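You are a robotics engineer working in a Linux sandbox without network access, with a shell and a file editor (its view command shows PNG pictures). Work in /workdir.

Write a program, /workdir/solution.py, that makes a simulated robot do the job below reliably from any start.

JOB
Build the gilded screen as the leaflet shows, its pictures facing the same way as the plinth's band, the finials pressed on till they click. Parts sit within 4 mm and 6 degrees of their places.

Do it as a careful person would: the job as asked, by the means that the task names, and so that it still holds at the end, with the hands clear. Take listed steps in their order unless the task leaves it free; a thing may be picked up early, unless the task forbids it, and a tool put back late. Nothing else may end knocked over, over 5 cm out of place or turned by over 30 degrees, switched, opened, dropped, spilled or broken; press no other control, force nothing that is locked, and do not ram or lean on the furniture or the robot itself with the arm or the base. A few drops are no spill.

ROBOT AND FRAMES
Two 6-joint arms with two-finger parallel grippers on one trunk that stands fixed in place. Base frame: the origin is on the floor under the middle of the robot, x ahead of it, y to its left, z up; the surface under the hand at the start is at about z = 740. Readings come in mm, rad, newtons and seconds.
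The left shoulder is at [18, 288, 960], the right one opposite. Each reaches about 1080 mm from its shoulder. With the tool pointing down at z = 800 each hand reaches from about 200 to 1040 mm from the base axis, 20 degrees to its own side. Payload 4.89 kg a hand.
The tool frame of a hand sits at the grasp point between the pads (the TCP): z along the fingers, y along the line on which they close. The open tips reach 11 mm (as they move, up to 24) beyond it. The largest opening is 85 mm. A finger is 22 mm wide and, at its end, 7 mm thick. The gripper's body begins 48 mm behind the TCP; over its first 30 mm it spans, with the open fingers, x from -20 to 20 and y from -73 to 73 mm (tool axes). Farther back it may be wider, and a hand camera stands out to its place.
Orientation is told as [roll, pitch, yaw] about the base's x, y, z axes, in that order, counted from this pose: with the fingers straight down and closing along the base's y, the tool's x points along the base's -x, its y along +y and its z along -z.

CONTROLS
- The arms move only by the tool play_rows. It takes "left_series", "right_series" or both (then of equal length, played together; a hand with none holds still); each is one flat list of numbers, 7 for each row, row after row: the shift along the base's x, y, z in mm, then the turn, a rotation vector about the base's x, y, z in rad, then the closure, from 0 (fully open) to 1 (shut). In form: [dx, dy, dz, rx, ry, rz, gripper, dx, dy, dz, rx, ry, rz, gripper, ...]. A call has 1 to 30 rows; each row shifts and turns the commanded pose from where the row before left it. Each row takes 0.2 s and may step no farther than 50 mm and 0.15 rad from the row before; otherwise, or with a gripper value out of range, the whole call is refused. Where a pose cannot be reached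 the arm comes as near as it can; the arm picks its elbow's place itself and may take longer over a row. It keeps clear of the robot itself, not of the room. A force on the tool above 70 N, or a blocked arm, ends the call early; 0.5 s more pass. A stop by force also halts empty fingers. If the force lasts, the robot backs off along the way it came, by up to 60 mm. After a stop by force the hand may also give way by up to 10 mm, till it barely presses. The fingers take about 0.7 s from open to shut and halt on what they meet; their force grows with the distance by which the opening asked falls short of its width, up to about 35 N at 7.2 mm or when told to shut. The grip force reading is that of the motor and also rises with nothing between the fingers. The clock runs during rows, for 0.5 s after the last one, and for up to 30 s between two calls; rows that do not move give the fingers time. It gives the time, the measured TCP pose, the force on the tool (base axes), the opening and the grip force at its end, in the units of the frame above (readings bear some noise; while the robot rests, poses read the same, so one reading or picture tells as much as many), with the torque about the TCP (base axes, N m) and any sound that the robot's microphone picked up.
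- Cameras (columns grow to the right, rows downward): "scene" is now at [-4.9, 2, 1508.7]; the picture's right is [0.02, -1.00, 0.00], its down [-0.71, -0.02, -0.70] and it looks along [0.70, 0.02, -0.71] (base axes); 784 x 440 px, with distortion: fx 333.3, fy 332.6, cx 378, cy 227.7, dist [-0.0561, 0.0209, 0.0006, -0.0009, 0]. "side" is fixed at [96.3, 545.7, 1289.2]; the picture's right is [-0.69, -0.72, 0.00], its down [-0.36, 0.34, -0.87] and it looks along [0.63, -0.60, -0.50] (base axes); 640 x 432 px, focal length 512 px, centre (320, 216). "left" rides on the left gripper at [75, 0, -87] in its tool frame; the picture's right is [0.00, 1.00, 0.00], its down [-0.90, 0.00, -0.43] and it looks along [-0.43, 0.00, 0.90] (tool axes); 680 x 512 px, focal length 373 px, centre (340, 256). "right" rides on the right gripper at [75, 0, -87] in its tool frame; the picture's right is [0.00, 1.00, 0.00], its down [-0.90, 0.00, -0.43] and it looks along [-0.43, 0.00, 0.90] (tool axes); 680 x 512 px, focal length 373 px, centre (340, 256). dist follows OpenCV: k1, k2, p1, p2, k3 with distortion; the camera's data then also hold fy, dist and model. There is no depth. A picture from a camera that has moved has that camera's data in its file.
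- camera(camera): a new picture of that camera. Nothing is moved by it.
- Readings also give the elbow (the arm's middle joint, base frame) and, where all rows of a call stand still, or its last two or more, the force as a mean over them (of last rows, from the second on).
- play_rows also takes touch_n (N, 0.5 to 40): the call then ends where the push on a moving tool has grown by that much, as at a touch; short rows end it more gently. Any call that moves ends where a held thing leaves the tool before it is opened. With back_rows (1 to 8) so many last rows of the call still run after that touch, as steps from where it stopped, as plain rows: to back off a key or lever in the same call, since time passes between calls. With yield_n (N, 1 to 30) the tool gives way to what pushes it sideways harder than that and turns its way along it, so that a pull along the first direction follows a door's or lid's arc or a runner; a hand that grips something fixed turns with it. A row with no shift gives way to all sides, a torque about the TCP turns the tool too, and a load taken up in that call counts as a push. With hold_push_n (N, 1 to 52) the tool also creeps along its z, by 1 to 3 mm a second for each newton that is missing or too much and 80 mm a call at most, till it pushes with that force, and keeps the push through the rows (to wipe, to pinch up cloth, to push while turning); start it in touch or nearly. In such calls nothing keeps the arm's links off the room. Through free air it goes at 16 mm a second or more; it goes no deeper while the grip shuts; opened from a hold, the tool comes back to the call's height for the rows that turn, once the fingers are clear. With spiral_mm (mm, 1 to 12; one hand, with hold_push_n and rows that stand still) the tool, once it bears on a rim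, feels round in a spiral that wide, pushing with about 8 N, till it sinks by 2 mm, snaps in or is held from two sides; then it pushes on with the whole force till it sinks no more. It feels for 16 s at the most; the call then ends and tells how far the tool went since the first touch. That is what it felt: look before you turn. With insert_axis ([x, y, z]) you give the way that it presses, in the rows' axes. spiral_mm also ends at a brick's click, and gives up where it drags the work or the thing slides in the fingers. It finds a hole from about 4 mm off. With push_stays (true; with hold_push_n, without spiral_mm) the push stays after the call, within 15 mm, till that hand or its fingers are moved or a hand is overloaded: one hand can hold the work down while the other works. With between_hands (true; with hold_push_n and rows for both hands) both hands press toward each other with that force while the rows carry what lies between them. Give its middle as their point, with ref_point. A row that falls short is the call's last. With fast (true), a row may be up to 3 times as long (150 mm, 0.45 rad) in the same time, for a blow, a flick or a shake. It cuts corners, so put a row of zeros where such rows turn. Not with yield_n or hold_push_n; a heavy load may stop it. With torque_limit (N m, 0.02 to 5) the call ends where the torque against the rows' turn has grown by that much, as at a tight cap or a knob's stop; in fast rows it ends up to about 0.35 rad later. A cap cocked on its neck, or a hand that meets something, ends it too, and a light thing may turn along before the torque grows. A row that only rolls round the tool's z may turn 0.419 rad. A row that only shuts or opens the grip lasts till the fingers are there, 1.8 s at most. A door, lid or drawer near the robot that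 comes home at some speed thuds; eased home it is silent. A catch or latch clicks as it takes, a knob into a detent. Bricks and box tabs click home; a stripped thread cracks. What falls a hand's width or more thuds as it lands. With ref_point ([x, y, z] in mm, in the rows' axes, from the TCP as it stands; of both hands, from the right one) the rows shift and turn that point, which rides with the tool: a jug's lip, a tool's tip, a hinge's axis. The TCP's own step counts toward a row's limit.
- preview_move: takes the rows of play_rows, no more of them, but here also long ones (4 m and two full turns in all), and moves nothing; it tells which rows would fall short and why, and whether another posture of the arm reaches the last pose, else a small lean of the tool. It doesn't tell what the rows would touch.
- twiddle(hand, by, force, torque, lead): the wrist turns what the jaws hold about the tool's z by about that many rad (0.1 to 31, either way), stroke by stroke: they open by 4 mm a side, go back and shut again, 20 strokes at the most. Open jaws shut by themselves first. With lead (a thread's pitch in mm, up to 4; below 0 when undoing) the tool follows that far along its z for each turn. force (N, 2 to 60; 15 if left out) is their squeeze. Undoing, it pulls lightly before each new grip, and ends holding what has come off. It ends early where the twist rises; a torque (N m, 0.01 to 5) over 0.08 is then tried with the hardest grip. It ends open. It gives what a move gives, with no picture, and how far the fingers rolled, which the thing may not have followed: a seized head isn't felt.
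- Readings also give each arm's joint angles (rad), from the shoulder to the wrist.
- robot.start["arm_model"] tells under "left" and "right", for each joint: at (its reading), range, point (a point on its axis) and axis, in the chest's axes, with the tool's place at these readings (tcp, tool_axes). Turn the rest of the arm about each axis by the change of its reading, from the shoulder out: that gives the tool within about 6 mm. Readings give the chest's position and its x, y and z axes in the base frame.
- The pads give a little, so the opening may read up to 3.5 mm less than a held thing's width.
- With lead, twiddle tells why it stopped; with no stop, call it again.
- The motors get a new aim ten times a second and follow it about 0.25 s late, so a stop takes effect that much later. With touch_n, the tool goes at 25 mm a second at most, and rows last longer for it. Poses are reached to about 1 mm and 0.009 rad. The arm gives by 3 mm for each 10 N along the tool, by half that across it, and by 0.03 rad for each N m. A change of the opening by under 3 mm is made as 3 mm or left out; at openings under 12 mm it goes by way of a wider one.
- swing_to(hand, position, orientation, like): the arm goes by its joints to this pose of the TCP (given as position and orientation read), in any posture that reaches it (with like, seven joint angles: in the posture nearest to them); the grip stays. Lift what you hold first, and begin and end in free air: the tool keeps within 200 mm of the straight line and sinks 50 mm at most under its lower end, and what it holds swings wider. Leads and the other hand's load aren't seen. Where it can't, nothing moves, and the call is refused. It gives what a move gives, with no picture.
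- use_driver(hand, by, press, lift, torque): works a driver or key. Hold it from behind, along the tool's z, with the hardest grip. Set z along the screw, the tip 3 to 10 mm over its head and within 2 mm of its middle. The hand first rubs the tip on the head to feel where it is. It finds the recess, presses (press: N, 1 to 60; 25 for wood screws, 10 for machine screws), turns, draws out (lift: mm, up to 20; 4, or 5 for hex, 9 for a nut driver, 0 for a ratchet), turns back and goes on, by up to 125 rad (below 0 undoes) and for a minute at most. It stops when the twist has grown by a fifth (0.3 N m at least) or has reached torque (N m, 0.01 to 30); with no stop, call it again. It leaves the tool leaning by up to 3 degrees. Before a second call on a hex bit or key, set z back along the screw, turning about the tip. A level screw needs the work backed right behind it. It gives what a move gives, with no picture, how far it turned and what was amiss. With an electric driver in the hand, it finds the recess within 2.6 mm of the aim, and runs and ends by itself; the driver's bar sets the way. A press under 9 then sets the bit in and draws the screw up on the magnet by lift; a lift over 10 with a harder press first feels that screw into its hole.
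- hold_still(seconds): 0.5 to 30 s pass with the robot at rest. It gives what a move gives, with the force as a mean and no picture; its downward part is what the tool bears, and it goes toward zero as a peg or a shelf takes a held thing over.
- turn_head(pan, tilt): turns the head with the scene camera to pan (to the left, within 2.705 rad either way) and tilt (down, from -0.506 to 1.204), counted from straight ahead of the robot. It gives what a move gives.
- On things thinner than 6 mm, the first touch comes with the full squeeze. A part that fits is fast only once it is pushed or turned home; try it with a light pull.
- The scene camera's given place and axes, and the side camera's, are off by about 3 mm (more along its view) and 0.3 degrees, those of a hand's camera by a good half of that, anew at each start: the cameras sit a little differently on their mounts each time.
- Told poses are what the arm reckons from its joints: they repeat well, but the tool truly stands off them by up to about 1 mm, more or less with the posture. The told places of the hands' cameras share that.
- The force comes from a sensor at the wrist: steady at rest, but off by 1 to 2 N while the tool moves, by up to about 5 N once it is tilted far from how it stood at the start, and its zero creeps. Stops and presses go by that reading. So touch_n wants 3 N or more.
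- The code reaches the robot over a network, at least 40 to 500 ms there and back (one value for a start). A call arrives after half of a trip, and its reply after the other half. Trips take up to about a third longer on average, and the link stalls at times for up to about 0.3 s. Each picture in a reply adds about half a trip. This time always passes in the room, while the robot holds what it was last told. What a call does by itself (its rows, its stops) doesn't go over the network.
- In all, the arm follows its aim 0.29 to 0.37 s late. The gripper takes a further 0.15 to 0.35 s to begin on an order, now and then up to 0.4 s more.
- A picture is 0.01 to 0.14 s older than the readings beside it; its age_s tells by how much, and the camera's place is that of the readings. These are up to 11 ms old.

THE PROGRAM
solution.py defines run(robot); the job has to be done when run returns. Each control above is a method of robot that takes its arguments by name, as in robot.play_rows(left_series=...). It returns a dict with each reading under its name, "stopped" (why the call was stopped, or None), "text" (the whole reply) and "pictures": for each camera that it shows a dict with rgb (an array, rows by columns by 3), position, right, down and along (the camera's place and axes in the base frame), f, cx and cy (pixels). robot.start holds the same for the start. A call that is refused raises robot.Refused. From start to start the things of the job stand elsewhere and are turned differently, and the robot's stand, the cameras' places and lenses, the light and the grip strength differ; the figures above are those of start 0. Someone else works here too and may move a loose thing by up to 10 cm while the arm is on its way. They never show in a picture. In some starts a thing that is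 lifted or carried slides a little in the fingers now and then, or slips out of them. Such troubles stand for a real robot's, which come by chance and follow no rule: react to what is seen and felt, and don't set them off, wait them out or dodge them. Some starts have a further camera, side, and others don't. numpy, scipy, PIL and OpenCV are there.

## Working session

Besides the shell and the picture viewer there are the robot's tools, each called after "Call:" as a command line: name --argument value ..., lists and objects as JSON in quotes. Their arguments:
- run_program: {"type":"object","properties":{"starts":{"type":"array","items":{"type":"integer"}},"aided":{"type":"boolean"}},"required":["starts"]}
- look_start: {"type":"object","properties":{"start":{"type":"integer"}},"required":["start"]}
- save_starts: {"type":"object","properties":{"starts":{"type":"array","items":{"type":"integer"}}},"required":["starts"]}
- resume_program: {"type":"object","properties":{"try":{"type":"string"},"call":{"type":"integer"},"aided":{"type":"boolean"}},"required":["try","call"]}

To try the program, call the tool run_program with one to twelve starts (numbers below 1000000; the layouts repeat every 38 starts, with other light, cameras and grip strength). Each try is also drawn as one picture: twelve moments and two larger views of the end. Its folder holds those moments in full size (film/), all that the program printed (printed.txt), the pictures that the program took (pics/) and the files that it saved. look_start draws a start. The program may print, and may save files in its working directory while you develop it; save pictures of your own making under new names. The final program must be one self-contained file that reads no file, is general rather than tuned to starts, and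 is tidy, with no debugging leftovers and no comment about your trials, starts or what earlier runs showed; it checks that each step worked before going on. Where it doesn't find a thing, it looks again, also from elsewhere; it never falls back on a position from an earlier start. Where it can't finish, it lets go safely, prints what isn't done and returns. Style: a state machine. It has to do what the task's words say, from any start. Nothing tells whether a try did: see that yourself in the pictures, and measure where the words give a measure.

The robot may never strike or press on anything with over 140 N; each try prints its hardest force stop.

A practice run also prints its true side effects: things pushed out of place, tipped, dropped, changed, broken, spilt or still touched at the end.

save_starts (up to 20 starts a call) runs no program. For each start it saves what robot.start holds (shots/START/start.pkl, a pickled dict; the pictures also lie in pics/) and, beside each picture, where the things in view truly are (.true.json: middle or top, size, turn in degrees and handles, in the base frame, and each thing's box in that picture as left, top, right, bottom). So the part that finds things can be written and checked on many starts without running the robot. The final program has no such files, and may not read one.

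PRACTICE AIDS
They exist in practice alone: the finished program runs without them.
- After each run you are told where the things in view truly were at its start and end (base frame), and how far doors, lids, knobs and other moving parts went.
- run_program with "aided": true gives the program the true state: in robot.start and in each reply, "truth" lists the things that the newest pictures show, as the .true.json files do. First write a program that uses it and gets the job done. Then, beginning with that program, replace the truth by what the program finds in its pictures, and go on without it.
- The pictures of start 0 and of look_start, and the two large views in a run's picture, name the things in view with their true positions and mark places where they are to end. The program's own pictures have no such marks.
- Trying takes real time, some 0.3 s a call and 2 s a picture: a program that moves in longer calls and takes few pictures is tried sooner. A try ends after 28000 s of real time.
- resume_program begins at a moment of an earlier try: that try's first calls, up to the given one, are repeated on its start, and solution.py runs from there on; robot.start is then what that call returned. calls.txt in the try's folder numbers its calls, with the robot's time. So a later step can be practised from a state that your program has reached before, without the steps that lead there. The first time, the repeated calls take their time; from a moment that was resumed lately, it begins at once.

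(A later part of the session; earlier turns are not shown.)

```bash
cd /workdir && cat src/g_scene.py src/h_plan.py
```

```text
# ------------------------------------------------------------------ finding things

def about(frame, point, turn):
    """The pose turned about one of its own points by a rotation vector in the base's axes."""
    pivot = pose(apply(frame, point))
    return pivot @ pose(turn=turn) @ inverse(pivot) @ frame


def calibrate(picture, tool, opening):
    """How a hand's camera sits off its told place, from the finger pads in its picture."""
    view, pads = View(picture), pad_marks(opening)
    right, down, along = view.told[:3, :3].T
    found = scan(pads, [tool], lattice((right, 6, 0.5), (down, 6, 0.5), (along, 9, 1)), [view], 0.27)[0][1]
    rough = pose(view.told[:3, :3].T @ (tool[:3, 3] - found[:3, 3]))
    change, _ = adjust([(view, pads, (), lambda x: inverse(view.told @ rough @ nudge(x)) @ tool)],
                       [3, 3, 3, 0.002, 0.002, 0.002], (3, 3, 2, 2, 1.5, 1.5))
    return rough @ nudge(change)


def find_plinth(view):
    """Where a picture from afar may show the plinth, the likeliest place first."""
    cells = np.array([650, 0, 740 - TABLE_TOP]) + lattice((X, 350, 5), (Y, 500, 5))
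    cells = cells[view.sees(cells)]
    view.neutral = (0.08, 0.08, np.median(view.light) + 0.2)
    share = np.mean([view.shows('dark', cells + shift) for shift in lattice((X, 25, 25), (Y, 25, 25))], 0)
    guesses = []
    for tile in tiles(cells[share > 0.4], 120):
        frames = [pose(tile.mean(0), yaw * Z) for yaw in np.arange(-1.56, 1.57, 0.06)]
        guesses.append(scan(PLINTH, frames, tile - tile.mean(0), [view], 3)[0][1])
    fits = [refine(PLINTH, guess, [view], [8, 8, 1, 1e-3, 1e-3, 0.05]) for guess in guesses]
    return sorted(fits, key=lambda fit: -fit[1])


def tiles(points, size):
    """The points, sorted into squares."""
    _, labels = np.unique(np.floor(points[:, :2] / size), axis=0, return_inverse=True)
    return [points[labels.ravel() == label] for label in range(labels.max(initial=-1) + 1)]


def best_views(views, shape, frame, solids, most):
    """The views that show the most of a shape."""
    points = apply(frame, np.vstack([corners(shape.hull), shape.hull[0][0][:3, 3]]))
    middle = points.mean(0)
    worth = [view.sees(points, solids).mean() ** 2 / norm(middle - view.eye) for view in views]
    return [views[i] for i in np.argsort(worth)[::-1][:most] if worth[i] > 0.2 * max(worth)]


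def paint_share(kind, frame, views, solids):
    """The share of a part's faces that the views show in the right paint."""
    right = seen = 0
    for view, (paint, points, normal) in itertools.product(views, kind.paints):
        points = apply(frame, points)
        keep = view.sees(points, solids)
        if normal is not None:
            keep &= unit(view.eye - points) @ (frame[:3, :3] @ normal) > 0.2
        if keep.any():
            right, seen = right + view.shows(paint, points[keep]).sum(), seen + keep.sum()
    return right / seen if seen else np.nan


def close_in(kind, shape, frame, views, solids, sigma, axes, steps):
    """Scans for a part round a pose with ever finer steps, up to twice sigma along and about the axes."""
    extent = 2 * np.array(sigma, float)
    levers, axes = kind.levers(frame, axes), axes[:3, :3].T
    for step in steps:
        shifts = lattice(*((axis, most, step) for axis, most in zip(axes, extent)))
        turns = [0 * X] + [side * size * axis for axis, lever, most in zip(axes, levers, extent[3:])
                           for size in np.arange(1, most * lever / step + 0.3) * step / lever for side in (-1, 1)]
        frames = [about(frame, kind.centre, turn) for turn in turns]
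        found = scan(shape, frames, shifts, views, 0.6 * step, solids, pull=0.003)
        frame = max(found, key=lambda entry: entry[0] - 0.05 * norm(turn_between(frame, entry[1])))[1]
        extent = np.minimum(extent, np.r_[[1.2 * step] * 3, 2.2 * step / levers])
    return frame


def polish(kind, shape, frame, views, solids, sigma, axes=UPRIGHT):
    """The best fit of a part within about twice sigma of a pose, and the share of its edges that match."""
    centre = apply(frame, kind.centre)
    step = 2.2 * np.mean([norm(view.eye - centre) / view.focal[0] for view in views])
    starts = [frame] + [close_in(kind, shape, frame, views, solids, sigma, axes, steps)
                        for steps in ((step, step), (2 * step, 1.5 * step, step))]
    fits = [refine(shape, start, views, sigma, solids, axes, kind.centre) for start in starts]
    return max(fits, key=lambda fit: fit[1] - 0.4 * norm(turn_between(frame, fit[0])[:2]))


class Body:
    """A shape at a pose in a joint fit; sigma bounds how it may move about its pivot."""

    def __init__(self, shape, frame, blockers, sigma, pivot=None):
        self.shape, self.frame, self.blockers, self.sigma = shape, frame, blockers, sigma
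        self.pivot = frame if pivot is None else pivot

    def moved(self, change):
        return self.pivot @ nudge(change) @ inverse(self.pivot) @ self.frame


def lock_on(view, bodies):
    """Shifts a camera across its view till the bodies' outlines lie on the picture's edges."""
    right, down = view.camera[:3, :2].T
    for extent, step in ((9, 1.5), (2, 0.4)):
        shifts, total = lattice((right, extent, step), (down, extent, step)), 0
        for body in bodies:
            points, normals = view.outline(body.shape, body.frame, body.blockers)
            total = total + view.score(apply(body.frame, points), normals, shifts, 0.8 * step)
        view.camera = shifted(view.camera, -shifts[np.argmax(total)])


def fit_together(views, bodies):
    """Fits cameras and bodies to each other; returns the bodies' poses and how well each matches."""
    count = len(bodies)
    terms = [(view, body.shape, in_sight(view.eye, body.frame[:3, 3], body.shape.reach, body.blockers),
              lambda change, b=b, v=v: inverse(views[v].camera @ nudge(change[6 * (count + v):][:6]))
              @ bodies[b].moved(change[6 * b:][:6]))
             for b, body in enumerate(bodies) for v, view in enumerate(views)]
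    sigma = [body.sigma for body in bodies] + [[2, 2, 2, 0.004, 0.004, 0.005]] * len(views)
    change, matches = adjust(terms, np.ravel(sigma), (3, 3, 2, 2, 1.5, 1.5))
    change, matches = change.reshape(-1, 6), matches.reshape(count, -1, 2).sum(1)
    for view, step in zip(views, change[count:]):
        view.camera = view.camera @ nudge(step)
    return [body.moved(step) for body, step in zip(bodies, change)], matches[:, 0] / (matches[:, 1] + 5)


class Part:
    """A loose part: where it was last seen, in what holder, and how well it matched."""

    def __init__(self, kind, frame, holder=(), quality=0.0):
        self.kind, self.pose, self.holder, self.quality = kind, frame, list(holder), quality

    @property
    def hull(self):
        return placed(self.pose, self.kind.shape.hull)

    @property
    def centre(self):
        return apply(self.pose, self.kind.centre)


class Scene:
    """The jig with its slots, holders and leaflet, and the loose parts that are not in a hand."""

    def __init__(self, jig):
        self.jig = jig
        self.steps = leaflet_steps()
        self.holders = []
        self.leaflet = placed(jig, [box((0, 110), (-330, 330), (0, 320), pose((135, 0, TABLE_TOP), 0.4 * Y))])
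        self.parts = []

    def built(self, *kinds):
        """The filled slots, of these kinds or of all."""
        return [slot for step in self.steps for slot in step if slot.filled and (slot.kind in kinds or not kinds)]

    def solids(self, *without):
        """Boxes round all that stands on the board or the table, except for some parts or slots."""
        return (placed(self.jig, PLINTH.cores) + self.holders
                + [solid for part in self.parts if part not in without for solid in part.hull]
                + [solid for slot in self.built() if slot not in without
                   for solid in placed(self.jig @ slot.seat, slot.kind.shape.hull)])

    def obstacles(self, *without):
        return self.solids(*without) + placed(self.jig, [BOARD, TABLE]) + self.leaflet

    def ground(self, middle=(-40, 40, 0), reach=(260, 520)):
        """Points on which a part may rest: on the table, the board or the plinth."""
        flat = np.array(middle) * (1, 1, 0) + lattice((X, reach[0], 3), (Y, reach[1], 3))
        layers, free = [], np.ones(len(flat), bool)
        for height, support in ((0, PLINTH.hull[0]), (BOARD_TOP, BOARD), (TABLE_TOP, TABLE)):
            beyond = (np.abs(flat - support[0][:3, 3]) - support[1])[:, :2].max(1)
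            layers.append(flat[free & (beyond < 3)] + height * Z)
            free &= beyond > -3
        points = apply(self.jig, np.vstack(layers))
        return points[distance_to(points + 20 * Z, self.leaflet) > -3]

    def find_leaflet(self, views):
        frames = [self.jig @ pose((170, 0, TABLE_TOP + 7), yaw * Z) @ spin(Y, lean)
                  for yaw in np.arange(-5, 6) * 0.04 for lean in (0.42, 0.5, 0.58)]
        shifts = lattice((self.jig[:3, 0], 50, 5), (self.jig[:3, 1], 140, 4))
        frame = scan(LEAFLET, frames, shifts, views, 5, self.solids())[0][1]
        frame, quality = refine(LEAFLET, frame, views, [10, 10, 5, 0.01, 0.1, 0.05], reaches=(8, 6, 4, 3, 2))
        if quality > 0.35:
            self.leaflet = placed(frame, LEAFLET.hull)

    def guesses(self, kind, rest, views, ground):
        """Rough poses, as (score, pose), wherever the views show the telling paint."""
        solids, least = self.solids() + self.leaflet, min(2, len(views))
        points = ground + rest.key_height * Z
        votes = np.array([view.shows(rest.paint, points) & view.sees(points) for view in views])
        points, votes = points[votes.sum(0) >= least], votes[:, votes.sum(0) >= least]
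        seen = np.array([view.sees(points, solids) for view in views])
        votes = (votes & seen).sum(0)
        points = points[(votes >= least) & (votes >= 0.35 * seen.sum(0))]
        shape = kind.shape.within(rest.holder)
        reach = np.hypot(*apply(rest.frame, corners(shape.hull))[:, :2].T).max()
        yaws = np.linspace(-np.pi, np.pi, int(reach * 0.8) + 1, endpoint=False)
        found = []
        for tile in tiles(points, 45):
            if len(tile) > 2:
                middle = tile.mean(0)
                frames = [pose(middle, yaw * Z) @ rest.frame for yaw in yaws]
                near = best_views(views, shape, frames[0], solids, 3)
                found += scan(shape, frames, tile - middle, near, 2.5, solids, 100)[:2]
        return sorted(found, key=lambda guess: -guess[0])

    def missing(self, kind):
        return kind.count - len(self.built(kind)) - sum(part.kind is kind for part in self.parts)

    def search(self, kind, rests, views, ground):
        """Adds the missing parts of a kind, as far as the views show them resting in one of these ways."""
        wanted, solids, fits = self.missing(kind), self.solids(), []
        for rest in rests:
            shape, tried = kind.shape.within(rest.holder), []
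            for score, frame in self.guesses(kind, rest, views, ground):
                if score < 0.45 or len(tried) > 3 + 3 * wanted:
                    break
                guess, near = Part(kind, frame), best_views(views, shape, frame, solids, 4)
                if (sum(norm(guess.centre - other) < 12 for other in tried) < 2
                        and gaps(guess.hull[:1], solids).min() > -8
                        and not paint_share(kind, frame, near, solids) < 0.5):
                    tried.append(guess.centre)
                    frame, quality = polish(kind, shape, frame, near, solids, kind.sigma(frame, 2.5, 2))
                    if quality > 0.42 and not paint_share(kind, frame, near, solids) < 0.6:
                        fits.append(Part(kind, frame, rest.holder, quality))
        for part in sorted(fits, key=lambda part: -part.quality):
            if self.missing(kind) and gaps(part.hull[:1], self.solids()).min() > -3.5:
                self.parts.append(part)
                self.holders += placed(part.pose, part.holder)

    def take_stock(self, views, ground):
        """Looks for all missing parts, first as they usually rest and then as they may have fallen."""
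        for fallen, kind in itertools.product((False, True), KINDS):
            if self.missing(kind):
                self.search(kind, [rest for rest in kind.rests if rest.fallen == fallen], views, ground)

    def follow(self, part, views, level, upright):
        """Fits a loose part anew where it should be; tells whether each view shows it there."""
        kind, shape = part.kind, part.kind.shape.within(part.holder)
        solids = [solid for solid in self.solids(part) if distance_to(part.centre[None], [solid])[0] > 0]
        frame, _ = polish(kind, shape, part.pose, views, solids, kind.sigma(part.pose, level, upright))
        part.quality = min(refine(shape, frame, [view], [0.3] * 3 + [1e-3] * 3, solids, reaches=(2, 1.5))[1]
                           for view in views)
        if part.quality < 0.4 or paint_share(kind, frame, views, solids) < 0.5:
            return False
        part.pose = frame
        return True

    def measure(self, views, slot, frame, sigma, axes=UPRIGHT):
        """Fits the cameras, the screen's frame and one part near its slot together.

        The jig is then taken to be where the first view shows it. Returns the part's pose, the
        pose that its anchors leave for it, and the share of its edges that match.
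        """
        kind, told = slot.kind, views[0].camera
        others = [other for other in self.built(POST, BEAM) if other is not slot]
        hull, solids = placed(frame, kind.shape.hull), self.solids(slot)
        bodies = [Body(PLINTH, self.jig, solids[len(PLINTH.cores):] + hull, [1e-4] * 6)]
        bodies += [Body(other.kind.shape, self.jig @ other.seat, self.solids(slot, other) + hull,
                        [0.5, 0.5, 0.2, 0.003, 0.003, 2 / other.kind.shape.hull[0][1][1] ** 2]) for other in others]
        for view in views:
            lock_on(view, bodies)
        fit_together(views, bodies)
        frame, _ = polish(kind, kind.shape, views[0].camera @ inverse(told) @ frame, views, solids, sigma, axes)
        bodies.append(Body(kind.shape, frame, solids, sigma, pose(apply(frame, kind.centre), axes[:3, :3])))
        frames, quality = fit_together(views, bodies)
        joint = apply(self.jig, slot.joint)
        offsets = [apply(frames[1 + others.index(other)] @ inverse(self.jig @ other.seat), joint) - joint
                   for other in slot.anchors]
        seat = shifted(self.jig @ slot.seat, np.mean(offsets or [0 * X], 0) * (1, 1, 0))
        drift = told @ inverse(views[0].camera)
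        level = pose(apply(drift, joint), turn_between(UPRIGHT, drift) * Z) @ pose(-joint)
        self.jig = level @ self.jig
        for view in views:
            view.camera = level @ view.camera
        return level @ frames[-1], level @ seat, quality[-1]


# ------------------------------------------------------------------ choosing grasps

STANDOFF = 35.0
HOVER = 12.0
RELEASE = 9.0


def tight(room):
    """The cost of having only so many mm to spare."""
    return 2 / (1 + room) if room >= 0 else np.inf


def lean_costs(tools):
    """The cost of leaning the tool; one that points upward is ruled out."""
    down = -tools[..., 2, 2]
    return np.where(down > -0.1, 0.6 * np.arccos(np.clip(down, -1, 1)) ** 2, np.inf)


class Leg:
    """One hand's share in moving a part: its grasp, and how far it opens to take the part."""

    def __init__(self, hand, grasp, opening):
        self.hand, self.grasp, self.opening = hand, grasp, opening


class Plan:
    """How a part gets into a slot.

    legs:     one, or two where the part changes hands at the pose meeting
    twin:     the turn with which the part goes into its seat
    sink:     how far above the seat it is let go
    """

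    def __init__(self, cost, part, slot, legs, twin, sink, meeting=None):
        self.cost, self.part, self.slot, self.legs = cost, part, slot, legs
        self.twin, self.sink, self.meeting = twin, sink, meeting


def way_in(hand, tool, width, obstacles):
    """The cost of moving in on a grasp with open fingers, and the opening for it."""
    for extra, cost in ((22, 0), (14, 0.4), (9, 1.0)):
        opening, room = min(width + extra, WIDEST), np.inf
        for distance in (0, 12, STANDOFF, 70):
            room = min(room, hand.room(back(tool, distance), opening, obstacles))
            if room < 0:
                break
        else:
            return cost + tight(room), opening
    return np.inf, None


def take(hand, part, grasp, obstacles):
    """The cost of picking a part up with a grasp, and the leg that does it."""
    tool = part.pose @ grasp.tool
    room = hand.room(tool, grasp.width, obstacles)
    if room < 0 or hand.room(raised(tool, 40), grasp.width, obstacles) < 0:
        return np.inf, None
    cost, opening = way_in(hand, tool, grasp.width, obstacles + part.hull)
    return cost + tight(room), Leg(hand, grasp, opening)


def put(hand, kind, seat, grasp, obstacles):
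    """The cost of setting a part in with a grasp, and how far it then has to sink by itself."""
    tool, opening, top = seat @ grasp.tool, min(grasp.width + RELEASE, WIDEST), kind.stroke + HOVER
    if min(hand.arm.spare(tool), hand.room(raised(tool, top), grasp.width, obstacles)) < 0:
        return np.inf, None
    for sink in range(0, kind.sinks + 1, 2):
        low = raised(tool, sink)
        room = hand.room(low, opening, obstacles)
        if room >= (1 if sink else 0):
            seated = obstacles + placed(seat, kind.shape.hull)
            rooms = [hand.room(raised(tool, height), grasp.width, obstacles) for height in np.linspace(sink, top, 5)]
            rooms += [hand.room(back(low, distance), opening, seated) for distance in (0, 15, 35, 60)]
            return 0.06 * sink + 2 * tight(min(rooms)), sink
    return np.inf, None


def blind_costs(tools, slot):
    """The cost of holding the camera where the part hides the joint from it."""
    sight = np.einsum('...ij,j->...i', tools[..., :3, :3], CAMERA) + tools[..., :3, 3] - slot
    return 0.8 * np.maximum(unit(sight)[..., 2] - 0.5, 0)


def direct_plan(hands, part, slot, scene, limit):
    """The best plan under a cost limit by which one hand takes a part and sets it in."""
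    kind, obstacles, best = part.kind, scene.obstacles(part), None
    seat = scene.jig @ slot.seat
    tools = np.array([grasp.tool for grasp in kind.grasps])
    at_seat = (seat @ np.array(kind.twins))[None] @ tools[:, None]
    costs = ((np.array([grasp.cost for grasp in kind.grasps]) + lean_costs(part.pose @ tools))[:, None]
             + lean_costs(at_seat) + blind_costs(at_seat, apply(scene.jig, slot.joint)))
    for index in np.argsort(costs.min(1)):
        grasp = kind.grasps[index]
        if costs[index].min() >= limit:
            break
        for hand in hands:
            taking, leg = take(hand, part, grasp, obstacles)
            for turn in np.argsort(costs[index]):
                cost = costs[index, turn] + taking
                if cost + 0.3 >= limit:
                    break
                putting, sink = put(hand, kind, seat @ kind.twins[turn], grasp, obstacles)
                if cost + putting < limit:
                    limit = cost + putting
                    best = Plan(limit, part, slot, [leg], kind.twins[turn], sink)
    return best
```

```bash
cd /workdir && cat src/j_job.py src/z_dev.py build.py lg.sh rp.py t21.py t24.py dv.py
```

```text
# ------------------------------------------------------------------ the job

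class State(enum.Enum):
    LOCATE = 'find the jig from afar'
    SURVEY = 'look over the whole table'
    CHOOSE = 'pick the next slot, its part and the grasp'
    APPROACH = 'come near the part and see where it lies'
    SEARCH = 'look round for a part that is not where it was'
    GRASP = 'take the part and lift it'
    CARRY = 'bring it over its slot'
    ALIGN = 'line it up by sight'
    INSERT = 'lower it by touch'
    RELEASE = 'let go and draw back'
    CHECK = 'see whether it sits'
    RECOVER = 'get clear after a trouble'
    FINISH = 'take the hands away and report'
    DONE = 'done'


COST_LIMIT = 12.0


class Job:
    """The state machine: each state is a method that returns the next state."""

    def __init__(self, robot):
        self.link = Link(robot)
        self.hands = [Hand(side, self.link) for side in ('left', 'right')]
        self.hands[0].other, self.hands[1].other = self.hands[::-1]
        self.scene = None
        self.plan = None
        self.seat = None
        self.lost_at = None
        self.surveys = 0
        self.troubles = 0

    def run(self, state=State.LOCATE):
        while state is not State.DONE:
            try:
                state = getattr(self, state.name.lower())()
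            except Trouble as trouble:
                print(f'While trying to {state.value}: {trouble}')
                self.troubles += 1
                state = State.RECOVER if self.troubles < 4 else State.FINISH

    @property
    def hand(self):
        return self.plan.legs[0].hand

    def park(self, *hands):
        for hand in hands:
            if apart(hand.tool, hand.home) > 20:
                hand.travel(hand.home, self.scene.obstacles())

    def look_from(self, targets):
        """Takes a picture of each (point, direction of sight), with the hand that does it best."""
        views, obstacles, tours = [], self.scene.obstacles(), {hand: [] for hand in self.hands}
        for target, sight, distance in targets:
            offers = [(*hand.viewpoint(target, distance, obstacles,
                                       lambda eye: 4 * angle_between(unit(target - eye), sight), hand.home), hand)
                      for hand in self.hands]
            _, tool, hand = min(offers, key=lambda offer: offer[0] + norm(offer[2].arm.base - target) / 500)
            if tool is not None:
                tours[hand].append(tool)
        for hand, tools in tours.items():
            hand.asked = WIDEST
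            while tools:
                tools.sort(key=lambda tool: apart(tool, hand.tool))
                hand.travel(tools.pop(0), obstacles)
                views.append((hand, hand.look()))
            self.park(hand)
        return views

    def locate(self):
        start = self.link.readings
        for hand in self.hands:
            hand.correction = calibrate(start['pictures'][hand.side], hand.tool, hand.opening)
        self.scene = Scene(find_plinth(View(start['pictures']['scene']))[0][0])
        self.park(*self.hands)
        self.scene.find_leaflet([self.overview()])
        return State.SURVEY

    def overview(self):
        return View(self.link.call('camera', camera='scene')['pictures']['scene'])

    def survey(self):
        scene = self.scene
        rows = ((-140, 0.37), (-10, 0.6), (100, 0.15))
        targets = [(apply(scene.jig, (x, y, BOARD_TOP)), np.sin(lean) * heading(0.9 * self.surveys) - np.cos(lean) * Z, 300)
                   for x, lean in rows for y in (-330, -150, 30, 210, 390)]
        self.surveys += 1
        shots = self.look_from(targets)
        views = [view for _, view in shots]
        scene.jig = refine(PLINTH, scan(PLINTH, [scene.jig @ spin(Z, yaw) for yaw in np.arange(-4, 5) * 0.02],
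                                        lattice((X, 24, 2), (Y, 24, 2)), views, 1.6)[0][1],
                           views, [3, 3, 3, 1e-4, 1e-4, 0.02])[0]
        board = apply(scene.jig, spots((-110, 0, BOARD_TOP), (X, 40, 10), (Y, 380, 10)))
        for hand in self.hands:
            tints = [sample(view.tint, view.project(board[view.sees(board)])) for owner, view in shots if owner is hand]
            hand.neutral = np.median(np.vstack(tints), 0)
        for hand, view in shots:
            view.neutral = hand.neutral
        scene.find_leaflet(views + [self.overview()])
        scene.take_stock(views, scene.ground())
        return State.CHOOSE

    def choose(self):
        scene = self.scene
        slots = next((free for step in scene.steps for free in [[s for s in step if not s.filled]] if free), None)
        if slots is None:
            return State.FINISH
        parts = [part for part in scene.parts if part.kind in [slot.kind for slot in slots]]
        if parts:
            middle = np.mean([part.centre for part in parts], 0)
            for slot in sorted(slots, key=lambda slot: -norm(apply(scene.jig, slot.joint) - middle)):
                self.plan = None
                for part in parts:
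                    if part.kind is slot.kind:
                        limit = self.plan.cost if self.plan else COST_LIMIT
                        self.plan = direct_plan(self.hands, part, slot, scene, limit) or self.plan
                if self.plan:
                    return State.APPROACH
        return State.SURVEY if self.surveys < 3 else State.FINISH

    def approach(self):
        scene, hand, part, leg = self.scene, self.hand, self.plan.part, self.plan.legs[0]
        planned, standoff = part.pose, back(part.pose @ leg.grasp.tool, STANDOFF)
        marks, in_way = corners(part.hull), scene.solids(part)
        own, face = unit(part.centre - apply(standoff, CAMERA)), part.pose[:3, 0]

        def cost(eye):
            sight = unit(part.centre - eye)
            return (2 * hidden(eye, marks, in_way).mean() + 3 * max(sight @ own - 0.5, 0) + 2 * (sight[2] + 0.75) ** 2
                    - 0.5 * sight[0] - (sight @ face if part.holder else 0))

        _, beside = hand.viewpoint(part.centre, 150 + 0.8 * part.kind.radius, scene.obstacles(), cost, standoff)
        views = []
        if beside is not None:
            hand.asked = WIDEST
            hand.travel(beside, scene.obstacles())
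            views.append(hand.look())
            if not scene.follow(part, views, 3, 1):
                return self.lose(part)
        hand.asked = leg.opening
        hand.travel(back(part.pose @ leg.grasp.tool, STANDOFF), scene.obstacles())
        if not scene.follow(part, views + [hand.look()], 1.2, 1.2):
            return self.lose(part)
        return State.GRASP

    def lose(self, part):
        self.lost_at = part.centre
        self.scene.parts.remove(part)
        return State.SEARCH

    def search(self):
        middle = apply(inverse(self.scene.jig), self.lost_at) * (1, 1, 0) + BOARD_TOP * Z
        targets = [(apply(self.scene.jig, middle + 50 * heading(turn)), unit(-0.5 * heading(turn) - Z), 280)
                   for turn in np.pi / 4 + np.arange(4) * QUARTER]
        self.scene.take_stock([view for _, view in self.look_from(targets)], self.scene.ground(middle, (170, 170)))
        return State.CHOOSE

    def grasp(self):
        hand, part, grasp = self.hand, self.plan.part, self.plan.legs[0].grasp
        tool = part.pose @ grasp.tool
        hand.move(back(tool, STANDOFF), step=8)
        if hand.feel(tool, 5, step=3) > 2.5:
            raise Trouble(f'the fingers met something beside the {part.kind.name}')
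        hand.open_to(0)
        if abs(hand.opening - grasp.width) > 3.5:
            raise Trouble(f'the fingers closed to {hand.opening:.0f} mm instead of {grasp.width:.0f} mm')
        self.scene.parts.remove(part)
        hand.part, hand.grip = part, inverse(grasp.tool)
        hand.move(raised(hand.tool, 40), step=8)
        return State.CARRY

    def tool_at(self, height):
        """The pose of the tool that holds the part so far above its seat."""
        return raised(self.seat @ self.plan.twin, height) @ inverse(self.hand.grip)

    def carry(self):
        slot, hand = self.plan.slot, self.hand
        self.seat = self.scene.jig @ slot.seat
        hand.travel(self.tool_at(slot.kind.stroke + HOVER), self.scene.obstacles())
        self.post_watcher()
        return State.ALIGN

    def post_watcher(self):
        """Brings the idle hand's camera to where it sees the joint from the side."""
        scene, slot, hand = self.scene, self.plan.slot, self.hand
        kind, joint = slot.kind, apply(scene.jig, slot.joint)
        low = self.tool_at(self.plan.sink)
        swept = hand.body() + hand.boxes(low, WIDEST) + hand.boxes(back(low, 60), WIDEST)
        in_way = placed(hand.tool, finger_boxes(hand.opening) + HAND_BOXES) + scene.solids()
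        held = corners(hand.load(hand.tool))
        marks = np.vstack([held[held[:, 2] < joint[2] + 60], joint + lattice((X, 12, 12), (Y, 12, 12)) + Z])
        own = unit(joint - apply(hand.tool, CAMERA))

        def cost(eye):
            sight = unit(joint - eye)
            return (4 * hidden(eye, marks, in_way).mean() + 2 * (sight @ own) ** 2 + 1.5 * sight[1] ** 2
                    + 2 * (sight[2] + 0.5) ** 2)

        _, tool = hand.other.viewpoint(joint + 5 * Z, max(200, 1.9 * kind.radius), scene.obstacles() + swept, cost,
                                       hand.other.home)
        if tool is not None:
            hand.other.asked = WIDEST
            hand.other.travel(tool, scene.obstacles())

    def views_of_slot(self):
        joint = apply(self.scene.jig, self.plan.slot.joint)
        return [hand.look() for hand in (self.hand, self.hand.other)
                if hand is self.hand or norm(hand.tool[:3, 3] - joint) < 300]

    def align(self):
        hand, slot = self.hand, self.plan.slot
        kind = slot.kind
        tip = (0, 0, corners(kind.shape.hull)[:, 2].min())
        loose = 0.06 if kind is FINIAL else 0.01
        for _ in range(5):
            held, self.seat, quality = self.scene.measure(
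                self.views_of_slot(), slot, hand.tool @ hand.grip, [3, 0.5, 3, loose, 0.06, loose], hand.tool)
            hand.grip = inverse(hand.tool) @ held
            goal = self.tool_at(kind.stroke + 4)
            miss = norm(apply(goal @ hand.grip, tip) - apply(held, tip))
            hand.aim(goal, apply(hand.grip, tip))
            if miss < 2.0:
                return State.INSERT
        raise Trouble(f'the {kind.name} could not be lined up')

    def insert(self):
        hand, kind, sink = self.hand, self.plan.slot.kind, self.plan.sink
        over = hand.tool
        if hand.feel(raised(over, -10), 5, step=1) > 1.5:
            hand.move(over, step=4)
            raise Trouble(f'the {kind.name} did not go in')
        if kind.stroke > sink + 20:
            hand.feel(self.tool_at(sink + 4), 8)
        low = self.tool_at(sink)[2, 3]
        hand.feel(raised(hand.tool, low - hand.tool[2, 3] - (0 if sink else 3)), 5, step=1)
        if hand.tool[2, 3] > low + 2.5:
            raise Trouble(f'the {kind.name} stuck on its way down')
        return State.RELEASE

    def release(self):
        hand, slot = self.hand, self.plan.slot
        hand.part = None
        hand.open_to(self.plan.legs[0].grasp.width + RELEASE)
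        slot.filled = True
        hand.move(back(hand.tool, 60), step=15)
        return State.CHECK

    def check(self):
        slot = self.plan.slot
        found, seat, quality = self.scene.measure(self.views_of_slot(), slot, self.seat @ self.plan.twin,
                                                  [1, 1, 3, 0.02, 0.02, 0.02])
        self.park(self.hand.other)
        self.troubles = 0
        return State.CHOOSE

    def recover(self):
        hand = self.hand
        if hand.part and hand.opening >= 4:
            return State.ALIGN
        return State.FINISH

    def finish(self):
        left = [slot.kind.name for step in self.scene.steps for slot in step if not slot.filled]
        print('Not done: ' + ', '.join(left) if left else 'The screen is built.')
        return State.DONE


def run(robot):
    Job(robot).run()


# ---- development layer: log, snapshots, recorder
import pickle, time, base64, traceback, sys
LOG = []
def log(*a): LOG.append(' '.join(str(np.round(x, 1 if np.ndim(x) else 2).tolist()).replace(', ', ' ') if isinstance(x, (np.ndarray, float, np.floating)) else str(x) for x in a))
def rel(a, b):
    d = inverse(a) @ b
    return np.r_[d[:3, 3], np.degrees(Rotation.from_matrix(d[:3, :3]).as_rotvec())]
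class Recorder:
    def __init__(self, robot):
        self.robot, self.start, self.Refused, self.replies, self.n, self.now = robot, robot.start, robot.Refused, [], 0, 0
    def __getattr__(self, name):
        def call(**kw):
            self.n += 1
            try: r = getattr(self.robot, name)(**kw)
            except self.Refused as e:
                self.replies.append(('refused', str(e))); log('   #%d REFUSED' % self.n, name, e); raise
            rec = dict(r)
            if rec.get('pictures'): rec['pictures'] = {k: {a: b for a, b in p.items() if a != 'rgb'} for k, p in rec['pictures'].items()}
            self.replies.append((name, rec)); self.now = r.get('time_s', self.now)
            if name == 'play_rows':
                side = 'left' if 'left_series' in kw else 'right'; rows = np.reshape(kw[side + '_series'], (-1, 7))
                extra = {k: v for k, v in kw.items() if 'series' not in k}
                log('   #%d' % self.n, side[0], len(rows), 'rows', rows[:, :3].sum(0), extra or '', '->', np.array(r[side + '_position']), 'F', np.array(r[side + '_wrist_force']), 'w', r[side + '_width'], r['stopped'] or '',
                    {k: r[k] for k in r if 'sound' in k or 'heard' in k} or '')
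            else: log('   #%d' % self.n, name, kw)
            return r
        return call
KN = {k.name: k for k in KINDS}
def snapshot(job):
    s = job.scene
    return dict(jig=s.jig, holders=s.holders, leaflet=s.leaflet, parts=[(p.kind.name, p.pose, p.holder, p.quality) for p in s.parts],
                filled=[[x.filled for x in st] for st in s.steps], hands=[(h.correction, h.neutral, h.asked) for h in job.hands], surveys=job.surveys,
                model=job.link.readings['arm_model'], readings={k: v for k, v in job.link.readings.items() if k not in ('pictures', 'truth')})
def restore(job, d):
    s = job.scene = Scene(d['jig']); s.holders, s.leaflet = d['holders'], d['leaflet']
    s.parts = [Part(KN[n], *a) for n, *a in d['parts']]
    for st, f in zip(s.steps, d['filled']):
        for x, y in zip(st, f): x.filled = y
    for h, (c, n, a) in zip(job.hands, d['hands']): h.correction, h.neutral, h.asked = c, n, a
    job.surveys = d['surveys']
def traced(cls, name, after):
    f = getattr(cls, name)
    def g(self, *a, **k):
        before = copy.copy(a[0].pose) if name == 'follow' else None
        t = time.process_time(); r = f(self, *a, **k); after(self, a, r, before, time.process_time() - t); return r
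    setattr(cls, name, g)
traced(Scene, 'follow', lambda s, a, r, b, t: log('  follow', a[0].kind.name, r, 'q', a[0].quality, rel(b, a[0].pose)))
traced(Scene, 'measure', lambda s, a, r, b, t: log('  measure', len(a[0]), 'q', r[2], 'off', min((rel(r[1] @ w, r[0]) * np.r_[np.diag(w)[:3], np.diag(w)[:3]].round() for w in (a[1].kind.twins if a[1].kind is not FINIAL else [UPRIGHT])), key=lambda d: np.abs(d[3:]).sum()) if a[1].kind is not FINIAL else np.r_[r[0][:3, 3] - r[1][:3, 3], np.degrees(r[0][:2, 2])], 'moved', rel(a[2], r[0]), 'anchor', rel(s.jig @ a[1].seat, r[1])[:2], 'jig', rel(np.eye(4), s.jig)[[0, 1, 2, 5]], '%.0fs' % t))
traced(Scene, 'search', lambda s, a, r, b, t: log('  search', a[0].name, a[1][0].fallen if a[1] else '', [(apply(inverse(s.jig), p.centre).round().tolist(), round(float(p.quality), 2)) for p in s.parts if p.kind is a[0]], '%.0fs' % t))
class Stop(Exception): pass
def run(robot):
    rec = Recorder(robot); snaps = {}; t0 = time.time()
    if RESUME:
        d = pickle.loads(base64.b64decode(RESUME)); rec.start = dict(d['readings'], **robot.start)
    job = Job(rec); said = []
    if RESUME: restore(job, d)
    def wrap(state):
        f = getattr(job, state.name.lower())
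        def g():
            log(state.name, 'call', rec.n, 't', rec.now, 'real', round(time.time() - t0))
            if state is State.CHOOSE:
                snaps[rec.n] = copy.deepcopy(snapshot(job))
                if len(job.scene.built()) >= STOP_AT: raise Stop
            try: r = f()
            except Trouble as e:
                log('  TROUBLE', e); said.append(state.name[:3] + ':' + (job.plan.slot.kind.name[:4] if job.plan else '')); raise
            if state is State.CHOOSE and job.plan and r is State.APPROACH:
                p = job.plan; log('  plan', p.slot.kind.name, p.slot.seat[1, 3], 'cost', p.cost, 'sink', p.sink, 'from', apply(inverse(job.scene.jig), p.part.centre), [(l.hand.side, l.grasp.width, l.opening, l.grasp.tool[:3, 3].round(1).tolist(), l.grasp.tool[:3, 2].round(2).tolist()) for l in p.legs])
            return r
        setattr(job, state.name.lower(), g)
    for state in State:
        if state is not State.DONE: wrap(state)
    global print
    say = print; print = lambda *a: log('  PRINT', *a)
    try:
        job.run(State.CHOOSE if RESUME else State.LOCATE)
    except Stop:
        if 'experiment' in globals():
            try: experiment(job)
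            except Exception: log(traceback.format_exc()); said.append('EXC')
    except Exception:
        log(traceback.format_exc()); said.append('EXC')
    print = say
    open('log.txt', 'w').write('\n'.join(LOG) + '\n'); pickle.dump(dict(snaps=snaps, replies=rec.replies, start={k: v for k, v in rec.start.items()}, resume=RESUME), open('rec.pkl', 'wb'))
    say('built', len(job.scene.built()) if job.scene else 0, 'calls', rec.n, 't', round(rec.now), 'real', round(time.time() - t0), *said[:12])
"""build.py final | dev [stop=N] [resume=RUN:CALL] [exp=file]"""
import sys,glob,pickle,base64
src=''.join(open(f).read() for f in sorted(glob.glob('/workdir/src/[a-y]_*.py')))
if sys.argv[1]=='dev':
    o=dict(a.split('=') for a in sys.argv[2:]); res=None
    if 'resume' in o:
        r,c=o['resume'].split(':'); res=base64.b64encode(pickle.dumps(pickle.load(open(f'/workdir/runs/{r}/rec.pkl','rb'))['snaps'][int(c)])).decode()
    src+=f"\nSTOP_AT={o.get('stop',99)}\nRESUME={res!r}\n"+open('/workdir/src/z_dev.py').read()
    if 'exp' in o: src+='\n'+open(o['exp']).read()
open('/workdir/solution.py','w').write(src); compile(src,'solution.py','exec')
#!/bin/bash
# lg.sh RUN [pattern] : the log without calls
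d=$(ls -d /workdir/runs/$1* | tail -1); grep -v "^   #" $d/log.txt | grep -E "${2:-.}" | cut -c1-${3:-200}
"""offline access to a recorded run"""
from dv import *
STOP_AT=99; RESUME=None
exec(compile(open('/workdir/src/z_dev.py').read(),'z_dev.py','exec'))
class Run:
    def __init__(s,name):
        s.dir=glob.glob(f'/workdir/runs/{name}*')[0] if not os.path.isdir(f'/workdir/runs/{name}') else f'/workdir/runs/{name}'
        s.R=pickle.load(open(s.dir+'/rec.pkl','rb')); s.rep=s.R['replies']
        files=[f for f in sorted(glob.glob(s.dir+'/pics/*.png')) if not os.path.basename(f).startswith('000_')]
        cams=[i+1 for i,(n,r) in enumerate(s.rep) if n=='camera']; s.files=dict(zip(cams,files[-len(cams):]))
    def reply(s,n):
        name,r=s.rep[n-1]; r=copy.deepcopy(r)
        if name=='camera':
            for p in r['pictures'].values(): p['rgb']=cv2.imread(s.files[n])[:,:,::-1].copy()
        return r
    def job(s,n):
        """the job with the newest snapshot before call n and the readings after call n-1"""
        class Rob:
            start=dict(s.R['start']); Refused=ZeroDivisionError
            def __getattr__(r,name):
                def call(**k):
                    r.n+=1; assert s.rep[r.n-1][0]==name,(r.n,name,s.rep[r.n-1][0]); return s.reply(r.n)
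                return call
        rob=Rob(); rob.n=n-1; j=Job(rob); ks=[k for k in s.R['snaps'] if k<n]
        if ks: restore(j,s.R['snaps'][max(ks)])
        for name,r in s.rep[:n-1]:
            if name!='refused': j.link.readings.update(r)
        return j
    def view(s,n):
        j=s.job(n); side=list(s.rep[n-1][1]['pictures'])[0]
        return j.hands[side=='right'].look() if side!='scene' else View(s.reply(n)['pictures']['scene'])
from dv import *
K={k.name:k for k in KINDS}
def world(s):
    st=pickle.load(open(f'shots/{s}/start.pkl','rb'))
    class R: start=st
    link=Link(R); hands=[Hand(x,link) for x in('left','right')]; hands[0].other,hands[1].other=hands[1],hands[0]
    jig,leaf,hold,parts=pickle.load(open(f'v/found{s}.pkl','rb')); sc=Scene(jig); sc.leaflet=leaf; sc.holders=hold; sc.parts=[Part(K[n],p) for n,p in parts]
    return sc,hands
def go(s):
    sc,hands=world(s); out=f'--- {s} {sc.jig[:2,3].round()}\n'
    for step in sc.steps:
        ps=[p for p in sc.parts if p.kind in [x.kind for x in step]]
        mid=np.mean([p.centre for p in ps] or [np.zeros(3)],0)
        for slot in sorted(step,key=lambda x:-norm(apply(sc.jig,x.joint)-mid)):
            t=time.time(); best=None
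            for p in sc.parts:
                if p.kind is slot.kind: best=direct_plan(hands,p,slot,sc,best.cost if best else 12) or best
            slot.filled=True
            if best:
                sc.parts.remove(best.part); l=best.legs[0]; a=best.part.pose@l.grasp.tool; b=sc.jig@slot.seat@best.twin@l.grasp.tool
                out+=f"{slot.kind.name[:4]}{slot.seat[1,3]:+.0f} {l.hand.side[0]} c{best.cost:.1f} w{l.grasp.width:.0f} {np.degrees(np.arccos(-a[2,2])):.0f}/{np.degrees(np.arccos(-b[2,2])):.0f} s{best.sink} {time.time()-t:.0f}s| "
            else: out+=f"{slot.kind.name[:4]}{slot.seat[1,3]:+.0f} NONE {time.time()-t:.0f}s| "
    return out
if __name__=='__main__':
    from multiprocessing import Pool
    for o in Pool(2).imap(go,[int(a) for a in sys.argv[1:]]): print(o)
from rp import *
from t9 import truth
import cProfile,pstats
NM={'grooved post':'post','short green panel':'green panel','gilded rail':'rail','top beam':'beam','sun crest':'crest','acorn finial':'finial'}
MID={'post':70,'crest':20,'finial':17.5}
def setup(name):
    r=Run(name); s=int(r.dir.split('start')[1])%38; j=r.job(1); st=r.R['start']; first=min(r.R['snaps'])
    cor=[calibrate(st['pictures'][h.side],h.tool,h.opening) for h in j.hands]
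    snap=r.R['snaps'][first]; V=[]; S=[]
    for n in r.files:
        if n<=first:
            side=list(r.rep[n-1][1]['pictures'])[0]; v=r.view(n)
            if side=='scene': S=[v]; continue
            i=int(side=='right'); v.camera=v.told@cor[i]; v.neutral=snap['hands'][i][1]; V.append(v)
    sc=Scene(refine(PLINTH,snap['jig'],V,[3,3,3,1e-4,1e-4,.02])[0]); sc.leaflet=snap['leaflet']
    return r,s,sc,V
def survey(name):
    r,s,sc,V=setup(name); g=sc.ground(); T=truth(s); out=f'{s} n{len(V)}:'
    for k in KINDS:
        t=time.time(); sc.search(k,[x for x in k.rests if not x.fallen],V,g); ch=[p for p in sc.parts if p.kind is k]; tr=np.array([t['centre'] for t in T if NM.get(t['name'],t['name'])==k.name]+[[0,0,0]])
        d=[np.linalg.norm(tr-apply(p.pose,(0,0,MID.get(k.name,k.centre[2]))),axis=1).min() for p in ch]
        out+=f" {k.name[:2]}{'' if len(ch)==k.count else '!%d'%len(ch)} q{100*min([p.quality for p in ch]+[1]):.0f} d{(min if k is FINIAL else max)(d or [0]):.1f} {time.time()-t:.0f}s|"
    pickle.dump((sc.jig,sc.leaflet,sc.holders,[(p.kind.name,p.pose) for p in sc.parts]),open(f'v/found{s}.pkl','wb'))
    return out
if __name__=='__main__':
    if sys.argv[1]=='prof':
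        cProfile.run('print(survey(sys.argv[2]))','v/prof'); pstats.Stats('v/prof').sort_stats('tottime').print_stats(12)
    else:
        from multiprocessing import Pool
        cv2.setNumThreads(1)
        for o in Pool(2).imap(survey,sys.argv[1:]): print(o)
"""dev helpers: load the sources, draw overlays"""
import pickle,glob,json,os,sys,time
for f in sorted(glob.glob('/workdir/src/[a-y]_*.py')): exec(compile(open(f).read(),f,'exec'))
from mont import mont
def pic(path):
    if path.endswith('.pkl'):
        r=pickle.load(open(path,'rb')); return r['pictures'][list(r['pictures'])[0]]
    p=json.load(open(path[:-4]+'.json')); p['rgb']=cv2.imread(path)[:,:,::-1].copy(); return p
def overlay(view,items,s=3,crop=True,gamma=0.7,pad=25,blockers=()):
    im=(np.power(view.rgb[:,:,::-1]/255.,gamma)*255).astype(np.uint8)
    im=cv2.resize(im,None,fx=s,fy=s,interpolation=cv2.INTER_CUBIC); allp=[]
    for sh,fr in items:
        pts,n=view.outline(sh,fr,blockers); px=view.project(apply(fr,pts)); allp.append(px)
        for u in px: cv2.circle(im,(int((u[0]*s-.5)*16),int((u[1]*s-.5)*16)),14,(255,255,0),-1,cv2.LINE_AA,4)
    allp=np.vstack(allp)
    if crop and len(allp):
        a=np.maximum(allp.min(0)-pad,0)*s; b=(allp.max(0)+pad)*s
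        im=im[int(a[1]):int(b[1]),int(a[0]):int(b[0])]
    return im
import dev
def rp(v): return dict(position=v.eye,right=v.camera[:3,0],down=v.camera[:3,1],along=v.camera[:3,2],f=v.focal[0],cx=340,cy=256,rgb=v.rgb)
def toolpose(r,side): return pose(r[side+'_position'],Rotation.from_euler('xyz',r[side+'_orientation']).as_matrix()@np.diag([-1.,1,-1]))
def rct(v,F,o,u,w,ru,rv,s,gamma=0.6,grid=10): return dev.rect(rp(v),apply(F,o),F[:3,:3]@u,F[:3,:3]@w,ru,rv,s,gamma,grid)
```

View /workdir/start0/pics/000_scene.png

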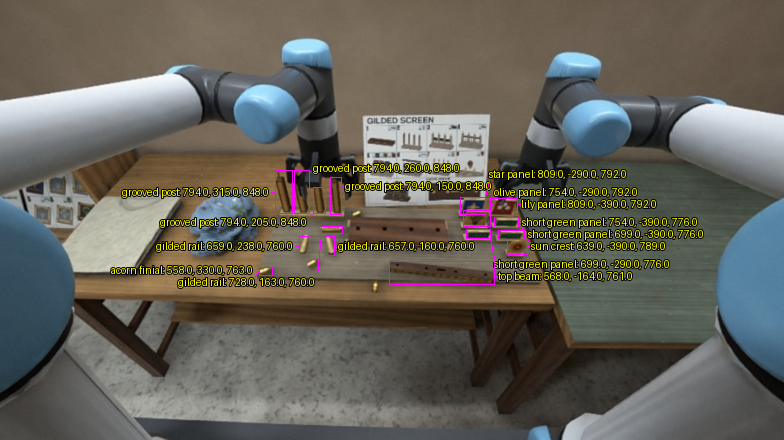

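```bash
cd /workdir && ls runs; ./lg.sh 010 "." 220 | tail -75
```

```text
003_start13
004_start0
005_start0
006_start1
006_start10
006_start13
006_start2
006_start20
006_start25
006_start3
006_start37
006_start4
006_start5
006_start6
006_start7
007_start0
008_start0
009_start0
010_start0
INSERT call 144 t 592.4 real 424
RELEASE call 147 t 601.7 real 438
CHECK call 149 t 605.2 real 442
  measure 2 q 0.69 off [0.5 1.3 -0.4 -0.2 -1.6 -0.1] moved [0.6 1.4 -0.3 -0.2 -1.6 -0.0] anchor [-0.2 -0.2] jig [713.0 -43.3 781.7 0.2] 1s
CHOOSE call 153 t 612.4 real 451
  plan rail 82.0 cost 3.1 sink 16 from [16.3 205.6 -21.8] [('left', 18, 40, [0.0, 0.0, 29.6], [0.0, 0.0, -1.0])]
APPROACH call 153 t 612.4 real 452
  follow rail True q 0.66 [0.7 -0.8 1.4 -0.0 -3.5 0.1]
  follow rail True q 0.55 [0.7 0.1 1.3 0.1 3.1 -0.2]
GRASP call 159 t 625.5 real 467
CARRY call 163 t 634.4 real 477
ALIGN call 167 t 644.9 real 489
  measure 2 q 0.67 off [-0.4 0.7 100.2 -0.2 0.7 0.6] moved [0.8 2.0 -2.3 -0.0 -0.6 0.6] anchor [0.2 0.2] jig [712.8 -47.0 782.0 0.2] 1s
  measure 2 q 0.66 off [-0.5 -0.5 93.8 0.6 0.3 0.0] moved [0.1 0.5 -0.1 -0.2 -0.7 -0.1] anchor [0.1 0.3] jig [712.9 -47.1 781.9 0.1] 1s
INSERT call 176 t 653.3 real 503
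RELEASE call 179 t 662.5 real 519
CHECK call 181 t 666.1 real 524
  measure 2 q 0.68 off [0.6 -0.0 -0.7 -0.1 -0.2 0.1] moved [-0.6 -0.2 -0.4 0.1 0.2 -0.0] anchor [0.2 0.2] jig [712.7 -46.8 782.1 0.0] 1s
CHOOSE call 185 t 673.4 real 533
  plan lily panel 82.0 cost 1.22 sink 0 from [97.9 -345.1 11.8] [('right', 8, 30, [0.0, -1.1, 77.0], [0.0, 0.26, -0.97])]
APPROACH call 185 t 673.4 real 533
  follow lily panel True q 0.71 [1.1 2.6 -0.5 0.3 -0.2 -0.8]
  follow lily panel True q 0.7 [-1.3 0.0 0.2 -0.0 0.9 -0.4]
GRASP call 189 t 681.1 real 542
CARRY call 193 t 689.8 real 550
ALIGN call 199 t 708.5 real 582
  measure 2 q 0.72 off [-2.4 -3.4 85.6 -0.1 0.3 0.1] moved [0.6 -0.8 0.9 -0.2 0.1 -0.1] anchor [0.1 -0.0] jig [715.3 -44.3 783.5 0.0] 1s
  measure 2 q 0.67 off [-0.2 0.5 77.9 0.3 -0.3 0.0] moved [-0.2 0.6 -0.7 -0.0 0.1 -0.1] anchor [0.2 -0.1] jig [715.2 -44.1 782.6 -0.1] 1s
INSERT call 208 t 717.4 real 599
RELEASE call 211 t 727.3 real 614
CHECK call 213 t 730.8 real 618
  measure 2 q 0.63 off [-0.4 -2.8 -0.7 -0.0 0.1 0.2] moved [-0.3 -2.6 -0.9 -0.0 0.1 0.2] anchor [0.5 0.0] jig [715.0 -44.0 782.4 -0.1] 1s
CHOOSE call 216 t 738.8 real 627
  plan star panel -82.0 cost 1.22 sink 0 from [95.8 -247.3 11.7] [('right', 8, 30, [0.0, -1.1, 77.0], [0.0, 0.26, -0.97])]
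APPROACH call 216 t 738.8 real 627
  follow star panel False q 0.61 [0.0 0.0 0.0 -0.0 -0.0 -0.0]
SEARCH call 220 t 746.2 real 635
  search star panel False [] 1s
  search olive panel False [] 1s
  search star panel True [] 1s
  search olive panel True [] 1s
CHOOSE call 232 t 776.1 real 668
SURVEY call 232 t 776.1 real 668
  search star panel False [] 0s
  search olive panel False [([42.0, -244.0, 11.0], 0.69)] 2s
  search star panel True [] 2s
CHOOSE call 269 t 832.5 real 736
  plan olive panel 0.0 cost 1.22 sink 0 from [41.9 -244.5 11.4] [('right', 8, 30, [0.0, -1.1, 77.0], [0.0, 0.26, -0.97])]
APPROACH call 269 t 832.5 real 736
  follow olive panel True q 0.79 [-0.4 1.5 0.6 0.5 -0.7 -0.6]
  follow olive panel True q 0.76 [-0.6 0.1 -0.1 0.1 0.7 0.1]
GRASP call 273 t 848.4 real 749
CARRY call 277 t 857.3 real 758
ALIGN call 281 t 869.8 real 773
  measure 2 q 0.68 off [0.4 -2.1 86.6 -0.2 0.6 -0.5] moved [0.7 0.5 0.6 -0.2 0.4 -0.2] anchor [0.2 -0.0] jig [715.4 -44.0 782.2 -0.0] 1s
  measure 2 q 0.7 off [-0.0 -0.1 78.8 -0.0 -0.0 0.1] moved [-0.5 -0.2 1.4 -0.0 -0.0 0.1] anchor [0.2 -0.1] jig [715.1 -43.9 782.1 -0.0] 1s
INSERT call 286 t 872.5 real 780
  TROUBLE the olive panel stuck on its way down
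  PRINT While trying to lower it by touch: the olive panel stuck on its way down
RECOVER call 289 t 883.4 real 795
ALIGN call 289 t 883.4 real 795
  measure 2 q 0.82 off [-0.6 2.7 0.1 0.1 0.6 0.4] moved [-1.0 1.9 -2.6 0.2 0.6 0.3] anchor [-0.1 0.0] jig [715.1 -44.5 782.1 -0.0] 1s
  measure 2 q 0.68 off [1.2 -2.7 77.7 0.4 -0.3 -0.6] moved [1.7 -2.1 0.4 -0.2 -0.9 -0.5] anchor [0.4 0.0] jig [715.3 -44.0 782.6 -0.1] 1s
  measure 2 q 0.69 off [-0.3 0.3 78.7 -0.6 -0.1 0.1] moved [-0.2 0.4 0.5 0.1 0.3 0.2] anchor [0.4 -0.0] jig [715.3 -44.0 782.1 -0.0] 1s
INSERT call 300 t 894.9 real 818
RELEASE call 303 t 904.5 real 833
CHECK call 305 t 908.2 real 839
  measure 2 q 0.79 off [1.7 -0.6 0.3 -0.5 -1.4 -0.8] moved [1.5 -0.5 0.4 -0.5 -1.4 -0.9] anchor [0.2 0.1] jig [715.3 -44.1 782.2 -0.0] 1s
CHOOSE call 308 t 916.2 real 849
SURVEY call 308 t 916.2 real 849
  search star panel False [] 1s
  search star panel True [] 2s
CHOOSE call 348 t 980.1 real 919
FINISH call 348 t 980.1 real 919
  PRINT Not done: star panel, beam, finial, finial, finial, finial, crest
```

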